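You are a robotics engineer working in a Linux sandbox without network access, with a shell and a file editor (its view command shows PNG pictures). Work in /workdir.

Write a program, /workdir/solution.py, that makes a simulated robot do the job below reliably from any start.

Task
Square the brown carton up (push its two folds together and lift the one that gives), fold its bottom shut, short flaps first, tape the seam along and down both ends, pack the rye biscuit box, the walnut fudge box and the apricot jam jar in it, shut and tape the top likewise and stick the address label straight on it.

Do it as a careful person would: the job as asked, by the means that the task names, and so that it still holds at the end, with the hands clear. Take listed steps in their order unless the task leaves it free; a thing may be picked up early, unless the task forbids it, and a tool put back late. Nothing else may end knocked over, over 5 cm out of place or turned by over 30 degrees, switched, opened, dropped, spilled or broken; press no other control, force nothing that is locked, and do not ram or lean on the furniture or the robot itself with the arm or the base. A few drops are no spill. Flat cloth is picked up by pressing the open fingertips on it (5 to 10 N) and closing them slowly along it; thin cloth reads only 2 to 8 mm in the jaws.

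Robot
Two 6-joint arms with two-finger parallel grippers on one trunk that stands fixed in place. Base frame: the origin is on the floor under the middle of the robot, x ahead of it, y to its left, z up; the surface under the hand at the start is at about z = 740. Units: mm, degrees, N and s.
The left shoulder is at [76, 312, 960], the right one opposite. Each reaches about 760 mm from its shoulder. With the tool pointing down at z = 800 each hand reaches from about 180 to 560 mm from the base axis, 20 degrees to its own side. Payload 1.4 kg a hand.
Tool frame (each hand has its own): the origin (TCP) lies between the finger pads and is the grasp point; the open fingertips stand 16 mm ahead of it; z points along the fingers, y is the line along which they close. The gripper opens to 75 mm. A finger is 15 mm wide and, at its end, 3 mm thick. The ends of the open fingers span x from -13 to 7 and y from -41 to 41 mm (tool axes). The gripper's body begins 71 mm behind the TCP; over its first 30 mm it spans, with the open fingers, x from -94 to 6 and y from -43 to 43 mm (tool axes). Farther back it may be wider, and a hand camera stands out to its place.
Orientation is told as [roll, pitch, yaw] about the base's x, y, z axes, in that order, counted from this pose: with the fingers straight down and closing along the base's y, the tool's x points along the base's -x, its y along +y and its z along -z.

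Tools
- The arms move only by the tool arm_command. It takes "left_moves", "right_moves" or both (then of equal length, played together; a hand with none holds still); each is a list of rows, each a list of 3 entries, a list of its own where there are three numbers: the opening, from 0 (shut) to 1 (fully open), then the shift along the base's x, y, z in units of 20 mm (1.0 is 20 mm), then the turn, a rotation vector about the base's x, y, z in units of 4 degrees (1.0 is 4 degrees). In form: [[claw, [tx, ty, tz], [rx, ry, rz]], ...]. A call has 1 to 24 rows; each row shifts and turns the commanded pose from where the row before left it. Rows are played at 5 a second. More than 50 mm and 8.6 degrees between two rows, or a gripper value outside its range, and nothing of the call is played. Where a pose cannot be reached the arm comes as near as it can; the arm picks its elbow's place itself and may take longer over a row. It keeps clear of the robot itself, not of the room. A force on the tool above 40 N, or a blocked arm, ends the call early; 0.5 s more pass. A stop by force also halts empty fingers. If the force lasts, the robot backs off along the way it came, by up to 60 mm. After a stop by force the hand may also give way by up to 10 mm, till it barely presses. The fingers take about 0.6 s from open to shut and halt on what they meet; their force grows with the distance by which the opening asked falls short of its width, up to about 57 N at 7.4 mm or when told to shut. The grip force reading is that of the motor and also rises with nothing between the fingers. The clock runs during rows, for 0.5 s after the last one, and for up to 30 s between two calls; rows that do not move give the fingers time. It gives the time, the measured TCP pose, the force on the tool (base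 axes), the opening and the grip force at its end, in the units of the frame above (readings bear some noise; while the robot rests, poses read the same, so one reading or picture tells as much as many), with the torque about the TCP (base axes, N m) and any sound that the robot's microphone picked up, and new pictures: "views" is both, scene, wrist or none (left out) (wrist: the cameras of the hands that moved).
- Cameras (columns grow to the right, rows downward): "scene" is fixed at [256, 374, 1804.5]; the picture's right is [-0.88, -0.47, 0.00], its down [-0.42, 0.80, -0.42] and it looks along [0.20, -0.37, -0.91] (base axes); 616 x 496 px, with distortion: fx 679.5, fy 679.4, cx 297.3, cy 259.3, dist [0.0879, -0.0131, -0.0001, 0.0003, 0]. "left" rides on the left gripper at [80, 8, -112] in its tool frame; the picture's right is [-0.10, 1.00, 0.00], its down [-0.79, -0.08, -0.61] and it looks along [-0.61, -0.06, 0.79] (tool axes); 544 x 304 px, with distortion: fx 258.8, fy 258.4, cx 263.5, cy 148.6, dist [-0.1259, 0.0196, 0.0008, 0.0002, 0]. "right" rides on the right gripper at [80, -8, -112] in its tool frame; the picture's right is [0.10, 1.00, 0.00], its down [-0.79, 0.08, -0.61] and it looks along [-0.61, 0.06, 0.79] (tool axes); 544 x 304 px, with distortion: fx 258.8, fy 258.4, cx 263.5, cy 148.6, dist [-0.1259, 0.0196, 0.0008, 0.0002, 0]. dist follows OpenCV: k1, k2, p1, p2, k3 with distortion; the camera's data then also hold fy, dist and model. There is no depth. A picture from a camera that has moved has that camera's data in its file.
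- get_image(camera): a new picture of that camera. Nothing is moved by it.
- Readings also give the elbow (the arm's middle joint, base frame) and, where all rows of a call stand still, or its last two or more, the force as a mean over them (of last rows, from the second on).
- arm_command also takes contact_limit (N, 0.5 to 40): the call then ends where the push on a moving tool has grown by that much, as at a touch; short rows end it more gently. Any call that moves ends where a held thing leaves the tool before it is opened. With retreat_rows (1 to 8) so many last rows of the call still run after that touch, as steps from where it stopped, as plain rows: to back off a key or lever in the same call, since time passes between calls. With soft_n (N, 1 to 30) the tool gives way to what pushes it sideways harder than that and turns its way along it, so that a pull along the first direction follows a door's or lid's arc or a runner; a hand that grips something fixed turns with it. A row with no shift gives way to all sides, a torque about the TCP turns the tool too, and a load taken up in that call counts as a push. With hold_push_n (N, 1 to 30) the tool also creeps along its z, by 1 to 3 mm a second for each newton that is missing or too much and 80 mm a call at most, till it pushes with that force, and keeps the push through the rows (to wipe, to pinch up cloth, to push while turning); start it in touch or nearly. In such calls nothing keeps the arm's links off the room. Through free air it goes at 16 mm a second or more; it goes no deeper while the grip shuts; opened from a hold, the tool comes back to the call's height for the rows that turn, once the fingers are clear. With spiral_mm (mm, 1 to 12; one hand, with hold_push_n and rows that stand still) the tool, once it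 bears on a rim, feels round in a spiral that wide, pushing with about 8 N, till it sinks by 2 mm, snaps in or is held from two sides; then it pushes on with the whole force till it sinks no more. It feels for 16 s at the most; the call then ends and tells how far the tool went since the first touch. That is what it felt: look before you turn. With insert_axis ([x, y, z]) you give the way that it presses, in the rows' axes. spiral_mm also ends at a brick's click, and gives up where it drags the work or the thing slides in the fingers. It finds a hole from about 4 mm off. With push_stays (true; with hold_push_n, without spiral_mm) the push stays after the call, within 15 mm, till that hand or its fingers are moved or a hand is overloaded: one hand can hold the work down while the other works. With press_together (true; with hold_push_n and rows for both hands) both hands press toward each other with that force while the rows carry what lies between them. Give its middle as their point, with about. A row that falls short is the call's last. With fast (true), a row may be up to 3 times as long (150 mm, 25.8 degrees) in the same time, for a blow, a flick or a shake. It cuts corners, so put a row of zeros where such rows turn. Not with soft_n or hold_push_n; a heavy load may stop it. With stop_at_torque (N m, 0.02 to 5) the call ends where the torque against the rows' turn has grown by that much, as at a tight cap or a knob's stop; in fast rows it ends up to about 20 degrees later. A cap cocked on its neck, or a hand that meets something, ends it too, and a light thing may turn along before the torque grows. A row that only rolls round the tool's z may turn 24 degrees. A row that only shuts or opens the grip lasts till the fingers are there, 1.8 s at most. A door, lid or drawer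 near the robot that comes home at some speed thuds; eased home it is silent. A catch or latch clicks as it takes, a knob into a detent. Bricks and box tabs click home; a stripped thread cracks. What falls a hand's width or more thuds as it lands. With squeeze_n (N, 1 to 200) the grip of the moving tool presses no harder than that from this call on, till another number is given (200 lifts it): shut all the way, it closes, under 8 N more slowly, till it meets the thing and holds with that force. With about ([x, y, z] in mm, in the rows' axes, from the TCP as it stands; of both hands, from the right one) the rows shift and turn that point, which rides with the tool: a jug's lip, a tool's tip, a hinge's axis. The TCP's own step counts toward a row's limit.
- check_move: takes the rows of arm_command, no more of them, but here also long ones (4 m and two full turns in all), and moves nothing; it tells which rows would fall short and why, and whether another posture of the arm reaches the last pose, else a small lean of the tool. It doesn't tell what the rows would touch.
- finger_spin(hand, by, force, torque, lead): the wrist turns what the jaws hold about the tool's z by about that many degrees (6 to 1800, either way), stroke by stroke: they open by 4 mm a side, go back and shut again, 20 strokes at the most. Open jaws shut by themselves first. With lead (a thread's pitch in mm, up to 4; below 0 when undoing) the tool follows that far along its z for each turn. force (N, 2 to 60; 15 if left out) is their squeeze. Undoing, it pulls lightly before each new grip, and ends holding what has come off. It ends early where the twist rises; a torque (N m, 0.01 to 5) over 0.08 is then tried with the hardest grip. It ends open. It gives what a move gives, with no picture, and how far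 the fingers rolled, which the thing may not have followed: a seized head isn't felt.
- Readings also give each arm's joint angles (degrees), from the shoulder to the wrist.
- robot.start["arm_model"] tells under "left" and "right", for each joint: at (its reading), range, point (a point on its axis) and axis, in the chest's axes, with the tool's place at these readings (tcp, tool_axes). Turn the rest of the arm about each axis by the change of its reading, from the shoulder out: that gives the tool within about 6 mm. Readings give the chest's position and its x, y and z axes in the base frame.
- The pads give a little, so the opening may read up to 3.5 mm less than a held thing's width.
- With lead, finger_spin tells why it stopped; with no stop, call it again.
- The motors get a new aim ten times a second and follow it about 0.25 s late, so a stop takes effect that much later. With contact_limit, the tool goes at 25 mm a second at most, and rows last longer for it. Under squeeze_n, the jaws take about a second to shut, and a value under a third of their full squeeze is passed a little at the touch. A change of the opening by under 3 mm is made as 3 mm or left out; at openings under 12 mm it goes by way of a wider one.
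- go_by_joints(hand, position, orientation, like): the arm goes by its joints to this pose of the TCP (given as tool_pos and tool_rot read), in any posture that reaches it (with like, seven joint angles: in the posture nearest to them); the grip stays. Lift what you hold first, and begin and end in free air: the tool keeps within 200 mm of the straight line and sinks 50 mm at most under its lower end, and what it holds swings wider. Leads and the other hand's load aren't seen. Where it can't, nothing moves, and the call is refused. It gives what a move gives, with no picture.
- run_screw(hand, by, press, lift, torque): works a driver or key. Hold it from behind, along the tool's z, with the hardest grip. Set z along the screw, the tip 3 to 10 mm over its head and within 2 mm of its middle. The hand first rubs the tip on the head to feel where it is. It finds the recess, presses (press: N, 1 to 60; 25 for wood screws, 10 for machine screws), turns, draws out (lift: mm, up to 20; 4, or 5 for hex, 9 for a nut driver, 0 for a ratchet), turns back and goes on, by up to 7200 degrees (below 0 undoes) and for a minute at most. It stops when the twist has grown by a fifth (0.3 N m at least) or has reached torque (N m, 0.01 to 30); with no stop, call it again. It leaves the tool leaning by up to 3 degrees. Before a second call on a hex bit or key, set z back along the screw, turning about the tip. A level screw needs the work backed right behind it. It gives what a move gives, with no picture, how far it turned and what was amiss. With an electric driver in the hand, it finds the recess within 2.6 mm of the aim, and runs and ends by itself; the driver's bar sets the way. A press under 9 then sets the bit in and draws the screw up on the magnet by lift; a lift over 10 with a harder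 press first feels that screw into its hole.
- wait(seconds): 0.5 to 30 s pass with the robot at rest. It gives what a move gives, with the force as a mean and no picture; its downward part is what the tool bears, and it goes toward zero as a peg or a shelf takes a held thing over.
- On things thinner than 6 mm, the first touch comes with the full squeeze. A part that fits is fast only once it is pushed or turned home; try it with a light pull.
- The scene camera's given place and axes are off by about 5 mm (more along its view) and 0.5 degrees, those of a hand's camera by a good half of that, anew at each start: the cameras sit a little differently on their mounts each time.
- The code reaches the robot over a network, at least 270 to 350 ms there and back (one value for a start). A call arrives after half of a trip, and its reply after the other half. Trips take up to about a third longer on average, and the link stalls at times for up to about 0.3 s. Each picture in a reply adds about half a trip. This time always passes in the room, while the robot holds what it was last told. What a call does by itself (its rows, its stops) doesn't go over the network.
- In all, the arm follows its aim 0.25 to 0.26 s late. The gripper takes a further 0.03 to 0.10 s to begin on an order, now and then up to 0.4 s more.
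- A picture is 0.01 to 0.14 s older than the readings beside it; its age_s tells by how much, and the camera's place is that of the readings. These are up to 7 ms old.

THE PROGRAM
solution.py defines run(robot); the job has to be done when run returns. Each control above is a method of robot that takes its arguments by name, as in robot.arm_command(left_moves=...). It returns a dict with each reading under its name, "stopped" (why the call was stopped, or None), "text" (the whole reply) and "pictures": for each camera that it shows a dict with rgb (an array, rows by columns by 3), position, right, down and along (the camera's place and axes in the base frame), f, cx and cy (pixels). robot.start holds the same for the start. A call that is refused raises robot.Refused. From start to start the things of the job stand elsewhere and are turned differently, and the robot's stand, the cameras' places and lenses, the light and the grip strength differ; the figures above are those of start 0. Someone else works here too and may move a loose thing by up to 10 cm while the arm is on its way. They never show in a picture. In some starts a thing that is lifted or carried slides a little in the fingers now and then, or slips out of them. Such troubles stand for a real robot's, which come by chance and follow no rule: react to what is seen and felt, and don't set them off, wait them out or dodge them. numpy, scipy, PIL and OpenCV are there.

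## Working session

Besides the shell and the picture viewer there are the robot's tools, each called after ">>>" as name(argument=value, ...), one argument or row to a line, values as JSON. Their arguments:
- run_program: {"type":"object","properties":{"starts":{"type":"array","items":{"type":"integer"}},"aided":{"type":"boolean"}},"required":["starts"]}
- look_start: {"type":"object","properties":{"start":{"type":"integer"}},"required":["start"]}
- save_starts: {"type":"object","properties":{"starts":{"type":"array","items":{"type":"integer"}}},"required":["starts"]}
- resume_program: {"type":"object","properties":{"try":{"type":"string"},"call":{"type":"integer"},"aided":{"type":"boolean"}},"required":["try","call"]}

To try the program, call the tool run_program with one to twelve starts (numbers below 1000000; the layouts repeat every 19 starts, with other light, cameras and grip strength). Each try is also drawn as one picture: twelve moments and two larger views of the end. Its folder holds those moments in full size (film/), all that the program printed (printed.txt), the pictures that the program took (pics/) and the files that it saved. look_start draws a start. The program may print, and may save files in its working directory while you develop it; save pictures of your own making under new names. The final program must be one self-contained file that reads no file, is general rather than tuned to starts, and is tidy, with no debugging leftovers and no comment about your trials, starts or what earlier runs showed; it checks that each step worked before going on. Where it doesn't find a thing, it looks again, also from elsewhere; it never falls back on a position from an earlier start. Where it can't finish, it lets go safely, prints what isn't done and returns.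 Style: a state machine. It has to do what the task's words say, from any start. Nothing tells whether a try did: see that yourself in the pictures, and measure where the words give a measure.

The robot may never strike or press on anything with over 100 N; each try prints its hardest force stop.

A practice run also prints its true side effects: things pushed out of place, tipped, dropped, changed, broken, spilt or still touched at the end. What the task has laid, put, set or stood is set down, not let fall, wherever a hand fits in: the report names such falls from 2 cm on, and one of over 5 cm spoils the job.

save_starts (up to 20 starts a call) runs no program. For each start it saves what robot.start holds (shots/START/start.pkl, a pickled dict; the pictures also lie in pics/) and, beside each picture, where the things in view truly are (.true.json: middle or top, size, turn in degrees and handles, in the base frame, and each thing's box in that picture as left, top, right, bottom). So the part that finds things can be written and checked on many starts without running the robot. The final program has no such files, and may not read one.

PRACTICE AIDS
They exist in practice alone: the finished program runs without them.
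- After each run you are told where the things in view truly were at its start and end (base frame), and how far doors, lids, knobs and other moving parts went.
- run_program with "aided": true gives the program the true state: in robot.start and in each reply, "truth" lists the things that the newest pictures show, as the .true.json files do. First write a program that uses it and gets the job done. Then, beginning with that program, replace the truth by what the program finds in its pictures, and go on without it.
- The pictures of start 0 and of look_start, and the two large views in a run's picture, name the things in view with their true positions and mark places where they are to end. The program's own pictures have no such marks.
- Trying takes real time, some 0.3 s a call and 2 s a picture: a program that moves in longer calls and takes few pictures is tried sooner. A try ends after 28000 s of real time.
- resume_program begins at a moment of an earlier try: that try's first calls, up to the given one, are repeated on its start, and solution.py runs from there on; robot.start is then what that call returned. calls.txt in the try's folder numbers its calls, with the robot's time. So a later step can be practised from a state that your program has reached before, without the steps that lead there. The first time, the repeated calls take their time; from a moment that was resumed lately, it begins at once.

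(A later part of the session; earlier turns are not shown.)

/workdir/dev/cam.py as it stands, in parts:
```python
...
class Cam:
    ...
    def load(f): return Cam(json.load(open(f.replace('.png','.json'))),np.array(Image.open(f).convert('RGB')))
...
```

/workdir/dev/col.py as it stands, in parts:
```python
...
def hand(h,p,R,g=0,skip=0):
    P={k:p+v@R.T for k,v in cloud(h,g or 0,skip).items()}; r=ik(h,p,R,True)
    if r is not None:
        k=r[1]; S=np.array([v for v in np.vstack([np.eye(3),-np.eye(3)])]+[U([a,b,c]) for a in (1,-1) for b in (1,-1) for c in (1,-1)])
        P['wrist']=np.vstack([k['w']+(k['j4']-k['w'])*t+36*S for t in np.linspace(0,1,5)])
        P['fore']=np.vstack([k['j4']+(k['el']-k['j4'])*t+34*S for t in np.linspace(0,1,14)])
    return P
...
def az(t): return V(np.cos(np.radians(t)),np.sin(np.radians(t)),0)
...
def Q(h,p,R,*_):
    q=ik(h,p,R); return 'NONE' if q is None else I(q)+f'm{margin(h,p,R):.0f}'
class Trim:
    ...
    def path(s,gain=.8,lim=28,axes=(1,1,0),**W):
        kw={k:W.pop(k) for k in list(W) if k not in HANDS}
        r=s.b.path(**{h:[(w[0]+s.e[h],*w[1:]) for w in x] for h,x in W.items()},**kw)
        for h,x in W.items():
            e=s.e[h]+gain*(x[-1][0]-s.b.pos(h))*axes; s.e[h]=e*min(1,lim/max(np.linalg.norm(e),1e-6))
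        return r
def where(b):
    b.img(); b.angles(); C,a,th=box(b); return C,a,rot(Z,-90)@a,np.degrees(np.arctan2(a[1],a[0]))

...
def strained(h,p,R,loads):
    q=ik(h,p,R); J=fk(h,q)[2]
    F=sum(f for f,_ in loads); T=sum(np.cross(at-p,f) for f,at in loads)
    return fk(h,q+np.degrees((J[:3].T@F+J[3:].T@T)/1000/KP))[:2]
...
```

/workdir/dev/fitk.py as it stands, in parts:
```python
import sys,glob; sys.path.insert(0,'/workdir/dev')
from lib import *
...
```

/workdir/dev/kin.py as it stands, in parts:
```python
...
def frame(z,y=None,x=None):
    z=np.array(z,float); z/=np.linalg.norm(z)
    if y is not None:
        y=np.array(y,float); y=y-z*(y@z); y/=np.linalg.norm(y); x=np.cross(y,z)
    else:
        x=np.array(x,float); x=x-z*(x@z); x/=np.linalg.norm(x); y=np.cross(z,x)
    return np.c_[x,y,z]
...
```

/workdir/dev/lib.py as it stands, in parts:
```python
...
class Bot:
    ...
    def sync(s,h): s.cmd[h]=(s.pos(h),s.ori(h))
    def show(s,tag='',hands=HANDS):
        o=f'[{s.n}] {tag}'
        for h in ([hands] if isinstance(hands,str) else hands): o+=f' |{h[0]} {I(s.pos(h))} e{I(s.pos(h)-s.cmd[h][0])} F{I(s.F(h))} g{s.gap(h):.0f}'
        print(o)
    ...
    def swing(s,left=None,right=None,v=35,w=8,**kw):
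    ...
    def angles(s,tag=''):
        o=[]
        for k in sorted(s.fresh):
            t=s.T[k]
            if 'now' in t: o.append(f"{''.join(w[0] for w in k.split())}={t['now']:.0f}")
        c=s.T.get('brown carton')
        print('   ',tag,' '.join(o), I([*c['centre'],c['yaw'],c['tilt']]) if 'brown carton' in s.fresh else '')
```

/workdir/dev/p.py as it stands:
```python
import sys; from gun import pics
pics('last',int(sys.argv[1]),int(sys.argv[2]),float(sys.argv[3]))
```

```bash
cd /workdir; cat >> dev/col.py <<'E'
def forkR(G0,d,th,off,F,phi=30,W=0):
    y=rot(d,th)@np.cross(Z,d); z=d*np.cos(np.radians(phi))+np.cross(y,d)*np.sin(np.radians(phi)); R=frame(z,y=y)
    t=G0-d*(79+off); p=t-R@V(-13,0,16)
    return (*strained('right',p,R,[(d*F+Z*W,t)]),1)
def forkL(G0,d,off,F,W=0):
    a=np.cross(Z,d); R=frame(-d*.68-Z*.66-a*.3,x=a); t=G0+d*(79+off); p=t-R@V(-3,0,17)
    return (*strained('left',p,R,[(-d*F+Z*W,t)]),0)
E
cat > dev/t.py <<'E'
from col import *
for C,T in ((V(373,-60,0),140),(V(420,20,0),150),(V(400,0,0),157)):
  d=rot(Z,-90)@az(T)
  for t0 in (-75,-60,-45):
    print(T,t0,[Q('right',*forkR(C+Z*z,d,th,o,0)) for z,th,o in ((860,t0,30),(841,t0+90,30),(841,t0,30),(802,t0+90,30))])
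  print([Q('left',*forkL(C+Z*z,d,o,0)) for z,o in ((802,0),(905,0),(860,30))])
E
cd dev; python3 t.py
```

```text
140 -75 ['(62,70,178,-148,131,-70)m-60', '(9,-5,169,-34,48,-12)m6', '(62,77,174,-152,131,-70)m-64', '(9,16,171,-57,48,-12)m4']
140 -60 ['(57,43,183,-119,122,-54)m-31', '(3,3,164,-31,36,-7)m11', '(57,59,181,-133,122,-54)m-45', '(3,20,166,-49,36,-7)m9']
140 -45 ['(49,6,184,-77,110,-41)m-9', '(-2,12,159,-28,26,-2)m16', '(49,29,184,-101,110,-41)m-13', '(-2,27,160,-43,26,-2)m15']
['(23,55,73,44,42,-6)m40', '(23,48,63,62,42,-6)m26', '(20,54,62,61,42,-11)m27']
150 -75 ['(50,47,165,-113,109,-74)m-25', '(18,14,147,-31,48,-13)m28', '(50,54,162,-119,109,-74)m-31', '(18,25,149,-42,48,-13)m26']
150 -60 ['(46,29,167,-91,103,-60)m-3', '(14,19,142,-26,37,-5)m33', '(46,38,165,-99,103,-60)m-11', '(14,29,143,-36,37,-5)m32']
150 -45 ['(42,15,165,-70,94,-48)m10', '(11,26,137,-24,28,3)m26', '(42,24,165,-78,94,-48)m10', '(11,35,137,-33,28,3)m26']
['(11,52,78,44,42,-9)m40', '(11,44,68,62,42,-9)m26', '(7,51,67,61,42,-14)m27']
157 -75 ['(40,53,171,-127,92,-77)m-39', '(12,13,144,-17,38,-27)m31', '(40,62,168,-132,92,-77)m-44', '(12,23,146,-28,38,-27)m29']
157 -60 ['(36,31,173,-100,86,-64)m-12', '(9,20,136,-6,30,-23)m28', '(36,42,171,-109,86,-64)m-21', '(9,29,138,-15,30,-23)m28']
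157 -45 ['(32,12,170,-72,78,-54)m5', '(6,28,128,6,22,-21)m20', '(32,23,170,-82,78,-54)m5', '(6,35,129,-3,22,-21)m20']
['(13,42,98,24,44,5)m42', '(13,32,90,43,44,5)m42', '(9,38,91,40,43,-1)m41']
```

```bash
cd /workdir; cat > solution.py <<'E'
import sys; sys.path.insert(0,'/workdir/dev')
from col import *
def run(robot):
    b=Bot(robot); b.verb=200
    C,a,d,T=where(b); C[2]=0; b.sync('right'); t0=-22
    def rep(tag): b.show(tag); b.img(); b.angles()
    for z0,z1,C1,T1 in ((860,841,V(410,10,0),150),(841,803,V(410,10,0),150)):
        P=lambda C,d,z,th,o,F,W=0:dict(right=forkR(C+Z*z,d,th,o,F,33,W),left=forkL(C+Z*z,d,o,F,W))
        b.swing(**P(C,d,z0+110,t0,45,0)); b.go(**P(C,d,z0,t0,25,0),v=15); e={h:b.cmd[h][0]-b.pos(h) for h in HANDS}; print(e)
        E=lambda *x:{h:(w[0]+e[h],*w[1:]) for h,w in P(*x).items()}
        b.go(**E(C,d,z0,t0,0,0),v=6); b.go(**E(C,d,z0,t0,0,9),v=5,w=2); rep('grip')
        b.go(**E(C,d,910,t0,0,9,.45),v=8); rep('up'); d1=rot(Z,-90)@az(T1)
        W=[E(C+(C1-C)*k,rot(Z,(T1-T)*k)@d,910,t0+90*k,0,9,.45) for k in np.linspace(0,1,19)]
        b.path(**{h:[w[h] for w in W] for h in HANDS},v=12,w=6); rep('turned'); C,d,T=C1,d1,T1
        b.go(**E(C,d,z1-3,t0+90,0,9),v=8); rep('down'); b.go(**E(C,d,z1,t0+90,30,0),v=8); b.go(**E(C,d,z1+150,t0+90,45,0)); rep('off')
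E

```

```text
(no output)
```

>>> resume_program(
  try="063_start7",
  call=257,
  aided=true,
)

```text
start 7: the program crashed; ended at 405 s after 1 calls; force stops 0; side effects: none; picture: runs/064_start7/film.png
truly, at the start (base frame, mm): brown carton middle [359.0, 25.0, 742.0], turned -90.0 degrees; rye biscuit box middle [400.0, 240.0, 760.0], turned -90.0 degrees; brown carton inside top [312.0, 25.0, 818.0], turned -90.0 degrees; walnut fudge box middle [305.0, 212.0, 758.0], turned -80.0 degrees; apricot jam jar middle [495.0, 230.0, 765.0], turned -90.0 degrees; address label middle [485.0, -320.0, 815.0], turned -90.0 degrees; brown carton back wall middle [359.0, -125.0, 751.0], turned to 178.0 degrees (shut 90.0, open 0.0); brown carton back bottom flap middle [268.0, -125.0, 751.0], turned to 0.0 degrees (shut 90.0, open 0.0); brown carton back top flap middle [451.0, -125.0, 751.0], turned to 0.0 degrees (shut 90.0, open 0.0); brown carton front bottom flap middle [268.0, 25.0, 742.0], turned to 0.0 degrees (shut 90.0, open 0.0); brown carton left wall middle [359.0, 50.0, 748.0], turned to 2.0 degrees (shut 90.0, open 0.0); brown carton left bottom flap middle [272.0, 50.0, 748.0], turned to 0.0 degrees (shut 90.0, open 0.0); brown carton left top flap middle [447.0, 50.0, 748.0], turned to 0.0 degrees (shut 90.0, open 0.0); brown carton front top flap middle [451.0, 25.0, 742.0], turned to 0.0 degrees (shut 90.0, open 0.0); label feeder middle [515.0, -320.0, 777.0], turned -90.0 degrees; red tape gun middle [386.0, -455.0, 769.0], turned 0.0 degrees
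truly, at the end (base frame, mm): brown carton middle [333.0, -110.0, 869.0], turned -40.0 degrees; rye biscuit box middle [400.0, 240.0, 760.0], turned -90.0 degrees; brown carton inside top [383.0, -52.0, 916.0], turned -40.0 degrees; walnut fudge box middle [304.0, 214.0, 758.0], turned -80.0 degrees; apricot jam jar middle [495.0, 230.0, 765.0], turned -90.0 degrees; address label middle [485.0, -320.0, 815.0], turned -90.0 degrees; brown carton back bottom flap middle [403.0, -18.0, 922.0], turned to 90.3 degrees (shut 90.0, open 0.0); brown carton back wall middle [427.0, 11.0, 869.0], turned to 87.6 degrees (shut 90.0, open 0.0); brown carton left bottom flap middle [332.0, -7.0, 918.0], turned to 90.0 degrees (shut 90.0, open 0.0); red tape gun middle [421.0, -490.0, 769.0], turned 54.0 degrees; brown carton right bottom flap middle [428.0, -92.0, 918.0], turned to 90.0 degrees (shut 90.0, open 0.0); brown carton front bottom flap middle [358.0, -81.0, 922.0], turned to 89.7 degrees (shut 90.0, open 0.0); brown carton left wall middle [302.0, 16.0, 869.0], turned to 92.4 degrees (shut 90.0, open 0.0); brown carton right wall middle [458.0, -115.0, 869.0], turned to 92.4 degrees (shut 90.0, open 0.0); brown carton back top flap middle [427.0, 11.0, 778.0], turned to 1.2 degrees (shut 90.0, open 0.0); brown carton left top flap middle [303.0, 16.0, 781.0], turned to 1.4 degrees (shut 90.0, open 0.0)
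truly, parts that move: brown carton back wall turns from 90 (shut) to 0 (open) degrees: 178 at the start, 87.6 to 178 on the way, 87.6 at the end; brown carton back bottom flap turns from 90 (shut) to 0 (open) degrees: 0 at the start, 0 to 90.3 on the way, 90.3 at the end; brown carton back top flap turns from 90 (shut) to 0 (open) degrees: 0 at the start, -2.1 to 1.2 on the way, 1.2 at the end; brown carton front bottom flap turns from 90 (shut) to 0 (open) degrees: 0 at the start, 0 to 89.7 on the way, 89.7 at the end; brown carton left wall turns from 90 (shut) to 0 (open) degrees: 2 at the start, 2 to 92.4 on the way, 92.4 at the end; brown carton left bottom flap turns from 90 (shut) to 0 (open) degrees: 0 at the start, 0 to 90 on the way, 90 at the end; brown carton left top flap turns from 90 (shut) to 0 (open) degrees: 0 at the start, 0 to 1.4 on the way, 1.4 at the end; brown carton front top flap turns from 90 (shut) to 0 (open) degrees: 0 at the start, 0 to 0 on the way, 0 at the end
state restored
     bbf=90 btf=1 bw=88 fbf=90 lbf=90 ltf=1 lw=92 rbf=90 rw=92 (333,-110,869,-40,90)
Traceback (most recent call last):
  File "solution.py", line 9, in run
    b.swing(**P(C,d,z0+110,t0,45,0)); b.go(**P(C,d,z0,t0,25,0),v=15); e={h:b.cmd[h][0]-b.pos(h) for h in HANDS}; print(e)
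              ~^^^^^^^^^^^^^^^^^^^^
  File "solution.py", line 8, in <lambda>
    P=lambda C,d,z,th,o,F,W=0:dict(right=forkR(C+Z*z,d,th,o,F,33,W),left=forkL(C+Z*z,d,o,F,W))
                                                                         ~~~~~^^^^^^^^^^^^^^^
  File "/workdir/dev/col.py", line 95, in forkL
    return (*strained('left',p,R,[(-d*F+Z*W,t)]),0)
             ~~~~~~~~^^^^^^^^^^^^^^^^^^^^^^^^^^^
  File "/workdir/dev/col.py", line 70, in strained
    q=ik(h,p,R); J=fk(h,q)[2]
                   ~~^^^^^
  File "/workdir/dev/kin.py", line 46, in fk
    R=rot(Z,-s*q[0]); ax.append(-s*Z); pt.append(o)
               ~^^^
TypeError: 'NoneType' object is not subscriptable
```

```bash
cd /workdir; python3 dev/p.py 10 4 0.6
```

```text
(no output)
```

View /workdir/v/a.png

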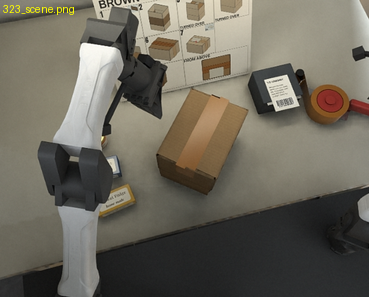

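```bash
cd /workdir; sed -i 's/R=frame(-d\*.68-Z\*.66-a\*.3,x=a)/R=frame(-d*.66-Z*.48-a*.58,y=d+Z*-.6)/' dev/col.py; cat > dev/t.py <<'E'
from col import *
for C,T in ((V(383,-50,0),140),(V(410,10,0),150)):
  d=rot(Z,-90)@az(T); a=az(T)
  print([Q('left',*forkL(C+Z*z,d,o,0)) for z,o in ((802,0),(910,0),(970,45))],[Q('right',*forkR(C+Z*z,d,t,o,0,33)) for z,o,t in ((860,25,-22),(910,0,68),(970,45,-22),(960,45,68))])
  p,R,_=forkL(C+Z*860,d,0,0); print(R.T@d,{k:round(((v-C)@d).min()-79) for k,v in hand('left',p,R).items()})
  p,R,_=forkR(C+Z*860,d,-22,0,0,33); print({k:round((-(v-C)@d).min()-79) for k,v in hand('right',p,R,1).items()})
E
cd dev; python3 t.py
```

```text
['(19,44,103,0,35,1)m33', '(19,31,97,19,35,1)m33', '(14,33,79,43,32,-7)m30'] ['(36,-16,172,-36,90,-26)m3', '(2,13,146,-22,16,25)m14', '(34,-46,154,12,88,-27)m21', '(-6,0,139,25,12,-3)m10']
[-0.3  0.7 -0.7] {'finger': -5, 'body': 24, 'neck': 63, 'stalk': 61, 'cam': 42, 'wrist': 90, 'fore': 17}
{'finger': 0, 'body': 29, 'neck': 60, 'stalk': 105, 'cam': 137, 'wrist': 107, 'fore': 171}
['(10,40,112,-6,35,2)m33', '(10,26,106,15,35,2)m33', '(4,26,89,39,32,-7)m30'] ['(34,1,159,-39,79,-32)m16', '(11,25,126,-10,15,22)m13', '(31,-26,146,1,77,-34)m29', '(5,15,122,26,12,-1)m10']
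[-0.3  0.7 -0.7] {'finger': -5, 'body': 24, 'neck': 63, 'stalk': 61, 'cam': 42, 'wrist': 89, 'fore': 22}
{'finger': 0, 'body': 29, 'neck': 60, 'stalk': 105, 'cam': 137, 'wrist': 105, 'fore': 165}
```

```bash
cd /workdir; sed -i 's/t=G0+d\*(79+off); p=t-R@V(-3,0,17)/t=G0+d*(79+off); p=t-R@V(7,-3,16)/' dev/col.py; sed -i 's/t0=-22/t0=-24/' solution.py
```

```text
(no output)
```

>>> resume_program(
  try="063_start7",
  call=257,
  aided=true,
)

```text
start 7: the program ran to its end; ended at 458 s after 27 calls; force stops 1, the hardest at 43 N; side effects: none; picture: runs/065_start7/film.png
truly, at the start (base frame, mm): brown carton middle [359.0, 25.0, 742.0], turned -90.0 degrees; rye biscuit box middle [400.0, 240.0, 760.0], turned -90.0 degrees; brown carton inside top [312.0, 25.0, 818.0], turned -90.0 degrees; walnut fudge box middle [305.0, 212.0, 758.0], turned -80.0 degrees; apricot jam jar middle [495.0, 230.0, 765.0], turned -90.0 degrees; address label middle [485.0, -320.0, 815.0], turned -90.0 degrees; brown carton back wall middle [359.0, -125.0, 751.0], turned to 178.0 degrees (shut 90.0, open 0.0); brown carton back bottom flap middle [268.0, -125.0, 751.0], turned to 0.0 degrees (shut 90.0, open 0.0); brown carton back top flap middle [451.0, -125.0, 751.0], turned to 0.0 degrees (shut 90.0, open 0.0); brown carton front bottom flap middle [268.0, 25.0, 742.0], turned to 0.0 degrees (shut 90.0, open 0.0); brown carton left wall middle [359.0, 50.0, 748.0], turned to 2.0 degrees (shut 90.0, open 0.0); brown carton left bottom flap middle [272.0, 50.0, 748.0], turned to 0.0 degrees (shut 90.0, open 0.0); brown carton left top flap middle [447.0, 50.0, 748.0], turned to 0.0 degrees (shut 90.0, open 0.0); brown carton front top flap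 middle [451.0, 25.0, 742.0], turned to 0.0 degrees (shut 90.0, open 0.0); label feeder middle [515.0, -320.0, 777.0], turned -90.0 degrees; red tape gun middle [386.0, -455.0, 769.0], turned 0.0 degrees
truly, at the end (base frame, mm): brown carton middle [408.0, -71.0, 869.0], turned -26.0 degrees; rye biscuit box middle [400.0, 240.0, 760.0], turned -90.0 degrees; brown carton inside top [442.0, -2.0, 916.0], turned -26.0 degrees; walnut fudge box middle [304.0, 214.0, 758.0], turned -80.0 degrees; apricot jam jar middle [495.0, 230.0, 765.0], turned -90.0 degrees; address label middle [485.0, -320.0, 815.0], turned -90.0 degrees; brown carton back wall middle [470.0, 70.0, 869.0], turned to 87.6 degrees (shut 90.0, open 0.0); brown carton back top flap middle [470.0, 69.0, 778.0], turned to 1.4 degrees (shut 90.0, open 0.0); brown carton front bottom flap middle [425.0, -37.0, 922.0], turned to 89.6 degrees (shut 90.0, open 0.0); brown carton back bottom flap middle [453.0, 36.0, 922.0], turned to 90.0 degrees (shut 90.0, open 0.0); brown carton left bottom flap middle [383.0, 29.0, 918.0], turned to 89.7 degrees (shut 90.0, open 0.0); brown carton front top flap middle [409.0, -70.0, 778.0], turned to 1.5 degrees (shut 90.0, open 0.0); brown carton left wall middle [348.0, 44.0, 869.0], turned to 92.4 degrees (shut 90.0, open 0.0); brown carton left top flap middle [348.0, 44.0, 782.0], turned to 1.2 degrees (shut 90.0, open 0.0); brown carton right bottom flap middle [496.0, -30.0, 918.0], turned to 89.7 degrees (shut 90.0, open 0.0); brown carton right wall middle [531.0, -45.0, 869.0], turned to 92.4 degrees (shut 90.0, open 0.0)
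truly, parts that move: brown carton back wall turns from 90 (shut) to 0 (open) degrees: 178 at the start, 87.6 to 178 on the way, 87.6 at the end; brown carton back bottom flap turns from 90 (shut) to 0 (open) degrees: 0 at the start, 0 to 90.3 on the way, 90 at the end; brown carton back top flap turns from 90 (shut) to 0 (open) degrees: 0 at the start, 0 to 1.4 on the way, 1.4 at the end; brown carton front bottom flap turns from 90 (shut) to 0 (open) degrees: 0 at the start, 0 to 89.7 on the way, 89.6 at the end; brown carton left wall turns from 90 (shut) to 0 (open) degrees: 2 at the start, 2 to 92.4 on the way, 92.4 at the end; brown carton left bottom flap turns from 90 (shut) to 0 (open) degrees: 0 at the start, 0 to 90 on the way, 89.7 at the end; brown carton left top flap turns from 90 (shut) to 0 (open) degrees: 0 at the start, 0 to 1.4 on the way, 1.2 at the end; brown carton front top flap turns from 90 (shut) to 0 (open) degrees: 0 at the start, -0.1 to 1.5 on the way, 1.5 at the end
state restored
     bbf=90 btf=1 bw=88 fbf=90 lbf=90 ltf=1 lw=92 rbf=90 rw=92 (333,-110,869,-40,90)
{'left': array([ 1.9, -1.8, -1.7]), 'right': array([-1.3, -1.9, -1.7])}
[6] grip |l (429,20,869) e(9,6,-6) F(-1,4,1) g0 |r (320,-120,867) e(-4,-8,-11) F(-5,-4,-1) g75
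     bbf=90 btf=1 bw=88 fbf=90 lbf=90 ltf=1 lw=92 rbf=90 rw=92 (333,-109,869,-40,90)
[8] up |l (429,19,919) e(9,5,-7) F(5,3,-1) g0 |r (321,-120,917) e(-3,-8,-12) F(-4,-2,-2) g75
     bbf=90 btf=1 bw=88 fbf=90 lbf=90 ltf=1 lw=92 rbf=90 rw=92 (332,-108,868,-43,88)
[10] turned |l (442,85,920) e(3,5,-6) F(3,2,-1) g0 |r (366,-76,906) e(1,-2,-2) F(-4,-3,0) g75
     bbf=90 btf=1 bw=88 fbf=90 lbf=90 ltf=1 lw=92 rbf=90 rw=92 (389,-67,868,-20,84)
[12] down |l (450,88,849) e(11,7,-4) F(3,7,2) g0 |r (359,-74,854) e(-7,1,18) F(-2,-6,8) g74
     bbf=90 btf=1 bw=88 fbf=90 ftf=-0 lbf=90 ltf=1 lw=92 rbf=90 rw=92 (383,-60,869,-26,90)
[15] off |l (476,132,996) e(-3,2,-2) F(0,0,-2) g0 |r (336,-114,987) e(1,2,-2) F(1,0,-1) g75
     bbf=90 btf=1 bw=88 fbf=90 ftf=-0 lbf=90 ltf=1 lw=92 rbf=90 rw=92 (382,-61,869,-27,90)
{'left': array([ 2.3, -0.9, -1.2]), 'right': array([-1.7, -1.4, -1. ])}
[20] grip |l (447,88,850) e(8,6,-6) F(1,5,-1) g0 |r (363,-69,845) e(-4,-8,-14) F(-4,-5,0) g75
     bbf=90 btf=1 bw=88 fbf=90 ftf=-0 lbf=90 ltf=1 lw=92 rbf=90 rw=92 (377,-59,869,-31,90)
[22] up |l (449,88,917) e(9,7,-9) F(4,3,-2) g0 |r (365,-68,917) e(-1,-7,-13) F(-2,-5,-2) g75
     bbf=90 btf=1 bw=88 fbf=90 ftf=-0 lbf=90 ltf=1 lw=92 rbf=90 rw=92 (384,-60,869,-32,88)
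[24] turned |l (444,87,920) e(5,6,-6) F(2,4,0) g0 |r (366,-74,906) e(1,1,-3) F(-5,-5,0) g75
     bbf=90 btf=1 bw=88 fbf=90 lbf=90 ltf=1 lw=92 rbf=90 rw=92 (416,-75,868,-21,83)
  [26] note ['stopped in row 11 (right hand): the force on the tool passed its limit at 43 N (the readings are from after the stop); the commanded pose is now the measured one']
[26] STOP stopped in row 11 (right hand): the force on the tool passed its limit at 43 N (the readings are from after the stop); the commanded pose is now the m |l (454,92,848) e(0,0,0) F(-2,0,0) g0 |r (355,-78,885) e(0,0,0) F(2,0,-2) g75
```

```bash
cd /workdir; python3 dev/p.py 10 5 0.5
```

```text
(no output)
```

View /workdir/v/a.png

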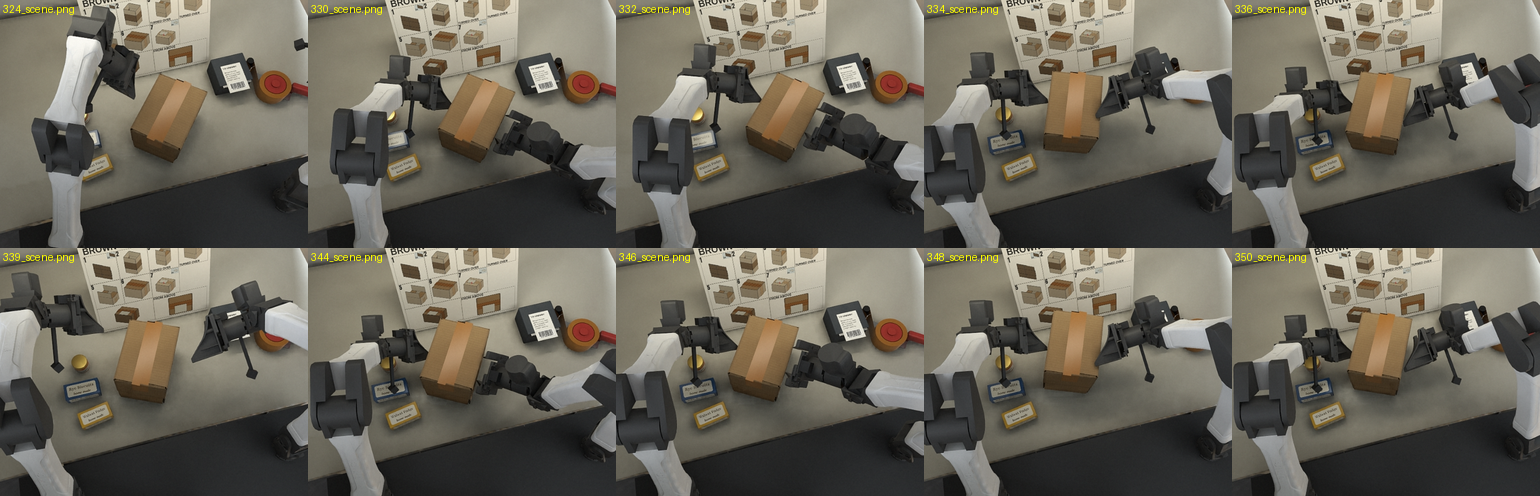

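```bash
cd /workdir; cat dev/lay.py | head -20; cat > dev/t.py <<'E'
import cv2,json,glob,numpy as np
W=np.full((4*300,5*390,3),255,np.uint8)
for n in range(19):
    T={}
    for f in glob.glob(f'/workdir/shots/{n}/pics/*.true.json'):
        for t in json.load(open(f))['things']: T[t['name']]=t
    im=W[n//5*300:n//5*300+300,n%5*390:n%5*390+390]; k=.31
    P=lambda x,y:(int(175-y*k),int(290-(x-0)*k))
    def rect(c,s,yaw,col,th=-1):
        a=np.radians(yaw); u=np.array([np.cos(a),np.sin(a)]); v=np.array([-u[1],u[0]])
        pts=np.array([P(*(np.array(c[:2])+u*s[0]/2*i+v*s[1]/2*j)) for i,j in((1,1),(1,-1),(-1,-1),(-1,1))])
        cv2.fillPoly(im,[pts],col) if th<0 else cv2.polylines(im,[pts],True,col,th)
    for x in range(0,900,100): cv2.line(im,P(x,550),P(x,-650),(230,230,230))
    for y in range(-600,600,100): cv2.line(im,P(0,y),P(880,y),(230,230,230) if y else (170,170,170))
    c=T['brown carton']; a=np.radians(c['yaw']); rect(np.array(c['centre'][:2])+75*np.array([np.cos(a),np.sin(a)]),(350,256),c['yaw'],(120,170,210))
    for nm,col in (('rye biscuit box',(200,90,0)),('walnut fudge box',(0,200,230)),('apricot jam jar',(0,110,255)),('label feeder',(60,60,60)),('address label',(200,200,200)),('red tape gun',(0,0,220)),('parcel leaflet',(0,150,0))):
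        if nm in T: t=T[nm]; rect(t['centre'],t['size'],t['yaw'],col,2 if 'gun' in nm or 'leaf' in nm else -1)
    rect((420,20),(206,158),150,(0,0,0),1)
    for s in (1,-1): cv2.circle(im,P(60,300*s),4,(0,0,0),-1)
    cv2.putText(im,str(n),(5,20),0,.7,(0,0,0),2)
cv2.imwrite('/workdir/v/a.png',W)
E
cd dev; python3 t.py
```

```text
import json,glob,numpy as np
def truth(n):
    T={}
    for f in sorted(glob.glob(f'/workdir/shots/{n}/pics/*.true.json')):
        for t in json.load(open(f))['things']: T.setdefault(t['name'].replace('brown carton ',''),t)
    return T
if __name__=='__main__':
  for n in range(19):
    T=truth(n); o=f'{n:2d}'
    for k in ('brown carton','rye biscuit box','walnut fudge box','apricot jam jar','label feeder','red tape gun'):
        t=T.get(k); o+=' | '+(f"{t['centre'][0]:.0f},{t['centre'][1]:.0f},{t['yaw']:.0f}" if t else '-')
    o+=' | '+str([ (k[:7],[round(x) for x in t['centre'][:2]],t['yaw']) for k,t in T.items() if 'leaf' in k or 'board' in k or 'guide' in k])
    print(o)Traceback (most recent call last):
  File "/workdir/dev/t.py", line 15, in <module>
    c=T['brown carton']; a=np.radians(c['yaw']); rect(np.array(c['centre'][:2])+75*np.array([np.cos(a),np.sin(a)]),(350,256),c['yaw'],(120,170,210))
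      ~^^^^^^^^^^^^^^^^
KeyError: 'brown carton'
```

View /workdir/v/a.png

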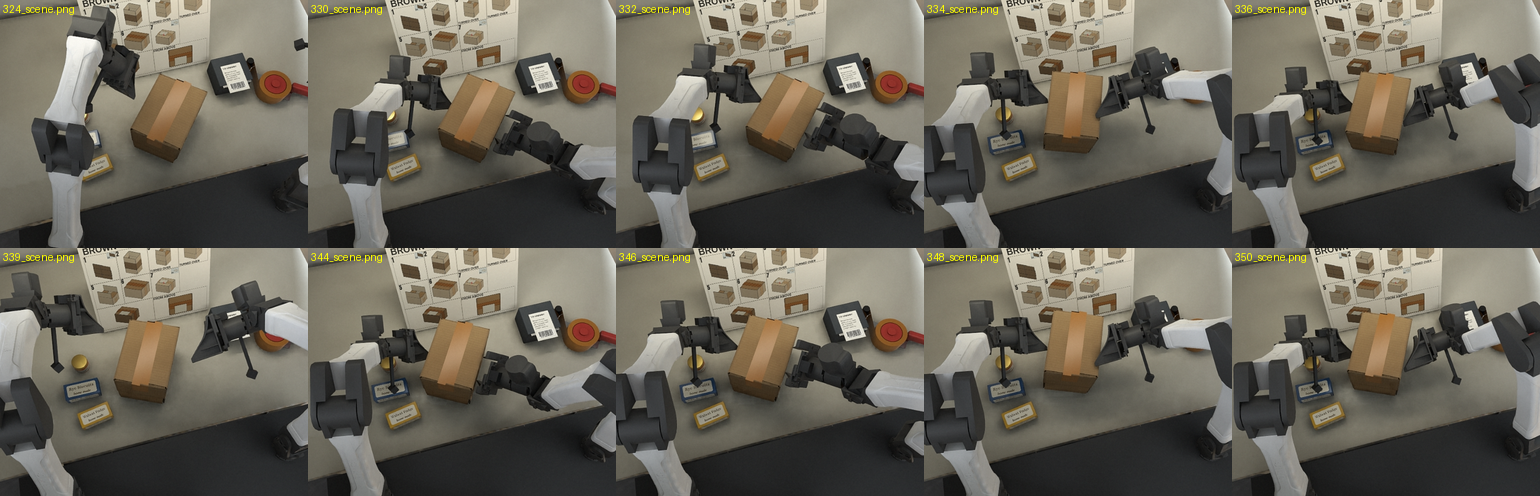

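```bash
cd /workdir/dev; python3 - <<'E'
s=open('t.py').read()
s=s.replace("    c=T['brown carton']; a=","    c=T.get('brown carton',{'yaw':0,'centre':[-900,0]}); a=")
open('t.py','w').write(s)
E
python3 t.py
```

```text
(no output)
```

View /workdir/v/a.png

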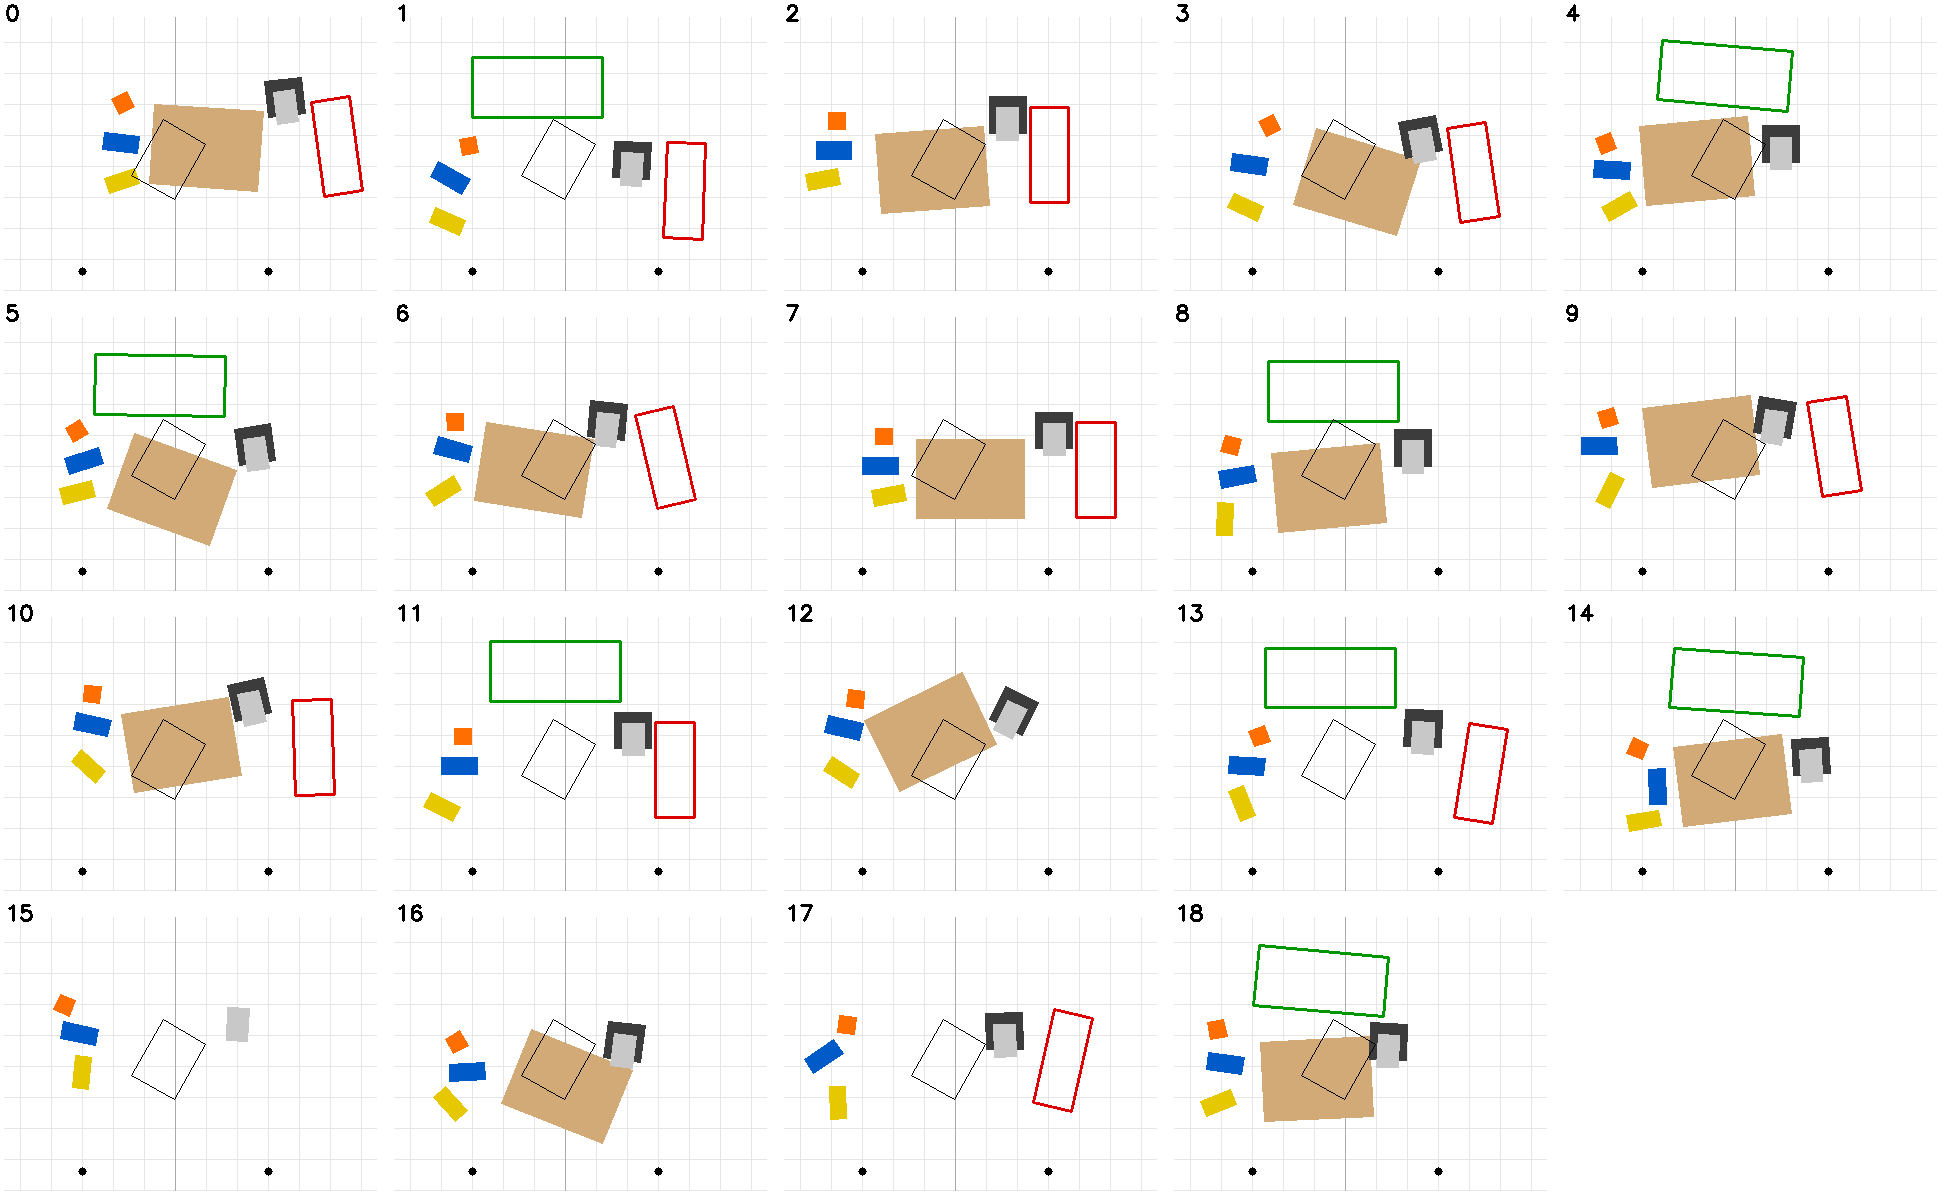

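```bash
cd /workdir; cat > solution.py <<'E'
import sys; sys.path.insert(0,'/workdir/dev')
from col import *
def run(robot):
    b=Bot(robot); b.verb=200
    C,a,d,T=where(b); C[2]=0; b.sync('right'); F=20
    def rep(tag):
        b.img(); c=b.T['brown carton']; print(b.n,tag,'Fl',I(b.F('left')@np.c_[np.cross(Z,d),d,Z]),'Fr',I(b.F('right')@np.c_[np.cross(Z,d),d,Z]),'span %.0f'%((b.pos('left')-b.pos('right'))@d),c['centre'],c['yaw'],c['tilt'],b.T['inside']['top'] if 'inside' in b.fresh else '')
    for z0,z1,t0,t1,C1,T1 in ((860,860,-24,-24,V(425,10,0),150),(850,841,-42,48,V(425,10,0),150),(841,812,-42,48,V(425,10,0),150)):
        P=lambda C,d,z,th,o,F,W=0:dict(right=forkR(C+Z*z,d,th,o,F,33,W),left=forkL(C+Z*z,d,o,F,W))
        b.swing(**P(C,d,z0+110,t0,35,0)); b.go(**P(C,d,z0,t0,25,0),v=15); e={h:b.cmd[h][0]-b.pos(h) for h in HANDS}
        E=lambda *x:{h:(w[0]+e[h],*w[1:]) for h,w in P(*x).items()}
        b.go(**E(C,d,z0,t0,0,0),v=6); rep('touch'); b.go(**E(C,d,z0,t0,0,F),v=5,w=2); rep('grip')
        b.go(**E(C,d,910,t0,0,F,.45),v=8); rep('up'); d1=rot(Z,-90)@az(T1)
        if t0==t1 and b.T['brown carton']['centre'][2]<890: return
        W=[E(C+(C1-C)*k,rot(Z,(T1-T)*k)@d,910,t0+(t1-t0)*k,0,F,.45) for k in np.linspace(0,1,19)]
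        b.path(**{h:[w[h] for w in W] for h in HANDS},v=12,w=6); C,d,T=C1,d1,T1; rep('turned')
        b.go(**E(C,d,z1,t1,0,F),v=8); rep('down'); b.go(**E(C,d,z1,t1,0,0),v=8); b.go(**E(C,d,z1,t1,25,0),v=8); b.go(**E(C,d,z1+120,t1,35,0)); rep('off')
E

```

```text
(no output)
```

>>> resume_program(
  try="063_start7",
  call=257,
  aided=true,
)

```text
start 7: the program ran to its end; ended at 498 s after 50 calls; force stops 0; side effects: none; picture: runs/066_start7/film.png
truly, at the start (base frame, mm): brown carton middle [359.0, 25.0, 742.0], turned -90.0 degrees; rye biscuit box middle [400.0, 240.0, 760.0], turned -90.0 degrees; brown carton inside top [312.0, 25.0, 818.0], turned -90.0 degrees; walnut fudge box middle [305.0, 212.0, 758.0], turned -80.0 degrees; apricot jam jar middle [495.0, 230.0, 765.0], turned -90.0 degrees; address label middle [485.0, -320.0, 815.0], turned -90.0 degrees; brown carton back wall middle [359.0, -125.0, 751.0], turned to 178.0 degrees (shut 90.0, open 0.0); brown carton back bottom flap middle [268.0, -125.0, 751.0], turned to 0.0 degrees (shut 90.0, open 0.0); brown carton back top flap middle [451.0, -125.0, 751.0], turned to 0.0 degrees (shut 90.0, open 0.0); brown carton front bottom flap middle [268.0, 25.0, 742.0], turned to 0.0 degrees (shut 90.0, open 0.0); brown carton left wall middle [359.0, 50.0, 748.0], turned to 2.0 degrees (shut 90.0, open 0.0); brown carton left bottom flap middle [272.0, 50.0, 748.0], turned to 0.0 degrees (shut 90.0, open 0.0); brown carton left top flap middle [447.0, 50.0, 748.0], turned to 0.0 degrees (shut 90.0, open 0.0); brown carton front top flap middle [451.0, 25.0, 742.0], turned to 0.0 degrees (shut 90.0, open 0.0); label feeder middle [515.0, -320.0, 777.0],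 turned -90.0 degrees; red tape gun middle [386.0, -455.0, 769.0], turned 0.0 degrees
truly, at the end (base frame, mm): brown carton middle [379.0, -50.0, 844.0], turned -130.0 degrees; rye biscuit box middle [400.0, 240.0, 760.0], turned -90.0 degrees; brown carton inside top [393.0, 39.0, 847.0], turned -130.0 degrees; walnut fudge box middle [304.0, 214.0, 758.0], turned -80.0 degrees; apricot jam jar middle [495.0, 230.0, 765.0], turned -90.0 degrees; address label middle [485.0, -320.0, 815.0], turned -90.0 degrees; brown carton back wall middle [478.0, 68.0, 843.0], turned to 87.6 degrees (shut 90.0, open 0.0); brown carton front top flap middle [452.0, -104.0, 844.0], turned to 8.0 degrees (shut 90.0, open 0.0); brown carton back bottom flap middle [413.0, 73.0, 842.0], turned to 89.8 degrees (shut 90.0, open 0.0); brown carton right wall middle [426.0, 6.0, 945.0], turned to 92.4 degrees (shut 90.0, open 0.0); brown carton right bottom flap middle [388.0, 38.0, 907.0], turned to 89.7 degrees (shut 90.0, open 0.0); brown carton front bottom flap middle [363.0, 14.0, 845.0], turned to 89.5 degrees (shut 90.0, open 0.0); brown carton right top flap middle [493.0, -50.0, 945.0], turned to 0.6 degrees (shut 90.0, open 0.0); brown carton back top flap middle [548.0, 9.0, 843.0], turned to 0.9 degrees (shut 90.0, open 0.0); brown carton left bottom flap middle [394.0, 44.0, 780.0], turned to 89.7 degrees (shut 90.0, open 0.0); brown carton left top flap middle [499.0, -44.0, 743.0], turned to 1.2 degrees (shut 90.0, open 0.0)
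truly, parts that move: brown carton back wall turns from 90 (shut) to 0 (open) degrees: 178 at the start, 87.6 to 178 on the way, 87.6 at the end; brown carton back bottom flap turns from 90 (shut) to 0 (open) degrees: 0 at the start, 0 to 90.3 on the way, 89.8 at the end; brown carton back top flap turns from 90 (shut) to 0 (open) degrees: 0 at the start, 0 to 1.2 on the way, 0.9 at the end; brown carton front bottom flap turns from 90 (shut) to 0 (open) degrees: 0 at the start, 0 to 89.7 on the way, 89.5 at the end; brown carton left wall turns from 90 (shut) to 0 (open) degrees: 2 at the start, 2 to 92.4 on the way, 92.4 at the end; brown carton left bottom flap turns from 90 (shut) to 0 (open) degrees: 0 at the start, 0 to 90 on the way, 89.7 at the end; brown carton left top flap turns from 90 (shut) to 0 (open) degrees: 0 at the start, 0 to 1.4 on the way, 1.2 at the end; brown carton front top flap turns from 90 (shut) to 0 (open) degrees: 0 at the start, 0 to 8.1 on the way, 8 at the end
state restored
     bbf=90 btf=1 bw=88 fbf=90 lbf=90 ltf=1 lw=92 rbf=90 rw=92 (333,-110,869,-40,90)
6 touch Fl (-2,0,0) Fr (-1,-2,1) span 194 [333.0, -110.0, 869.0] -40.0 90 [383.0, -52.0, 916.0]
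8 grip Fl (3,12,1) Fr (2,-15,1) span 172 [333.0, -109.0, 869.0] -40.0 90 [382.0, -50.0, 916.0]
10 up Fl (0,14,-2) Fr (0,-14,-4) span 171 [340.0, -114.0, 906.0] -40.0 90 [418.0, -79.0, 937.0]
12 turned Fl (-3,15,-2) Fr (3,-17,0) span 174 [396.0, -63.0, 892.0] 78.0 88 [475.0, -20.0, 894.0]
14 down Fl (0,13,0) Fr (-2,-12,3) span 173 [396.0, -63.0, 844.0] 71.0 88 [475.0, -19.0, 846.0]
18 off Fl (0,-1,-1) Fr (0,1,-2) span 264 [393.0, -62.0, 844.0] -122.0 92 [474.0, -21.0, 840.0]
22 touch Fl (-3,1,-1) Fr (0,-2,2) span 192 [393.0, -62.0, 844.0] -122.0 92 [474.0, -21.0, 840.0]
24 grip Fl (1,12,0) Fr (0,-17,0) span 173 [396.0, -60.0, 843.0] -122.0 92 [476.0, -19.0, 841.0]
26 up Fl (0,14,-2) Fr (-1,-15,-4) span 173 [399.0, -61.0, 886.0] 146.0 88 [475.0, -15.0, 874.0]
28 turned Fl (-1,15,-1) Fr (3,-15,1) span 179 [394.0, -60.0, 893.0] 152.0 91 [472.0, -17.0, 878.0]
30 down Fl (3,15,6) Fr (1,-15,2) span 178 [400.0, -63.0, 843.0] -119.0 92 [479.0, -20.0, 840.0]
34 off Fl (-2,1,-1) Fr (2,0,-1) span 262 [400.0, -63.0, 843.0] -119.0 92 [479.0, -19.0, 840.0]
38 touch Fl (-3,2,-1) Fr (-1,-1,2) span 190 [400.0, -63.0, 843.0] -119.0 92 [479.0, -19.0, 840.0]
40 grip Fl (3,14,0) Fr (0,-19,3) span 172 [398.0, -62.0, 843.0] -121.0 92 [477.0, -20.0, 841.0]
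42 up Fl (0,15,-2) Fr (0,-16,-4) span 172 [402.0, -65.0, 902.0] 112.0 89 [480.0, -20.0, 902.0]
44 turned Fl (0,14,-2) Fr (0,-13,0) span 178 [370.0, -47.0, 894.0] 147.0 91 [373.0, 41.0, 875.0]
46 down Fl (-1,14,5) Fr (1,-16,2) span 177 [380.0, -55.0, 852.0] 156.0 88 [386.0, 35.0, 844.0]
50 off Fl (0,0,-2) Fr (1,1,-2) span 259 [379.0, -50.0, 844.0] -130.0 88 [393.0, 39.0, 847.0]
```

```bash
cd /workdir; python3 dev/p.py 10 5 0.5
```

```text
(no output)
```

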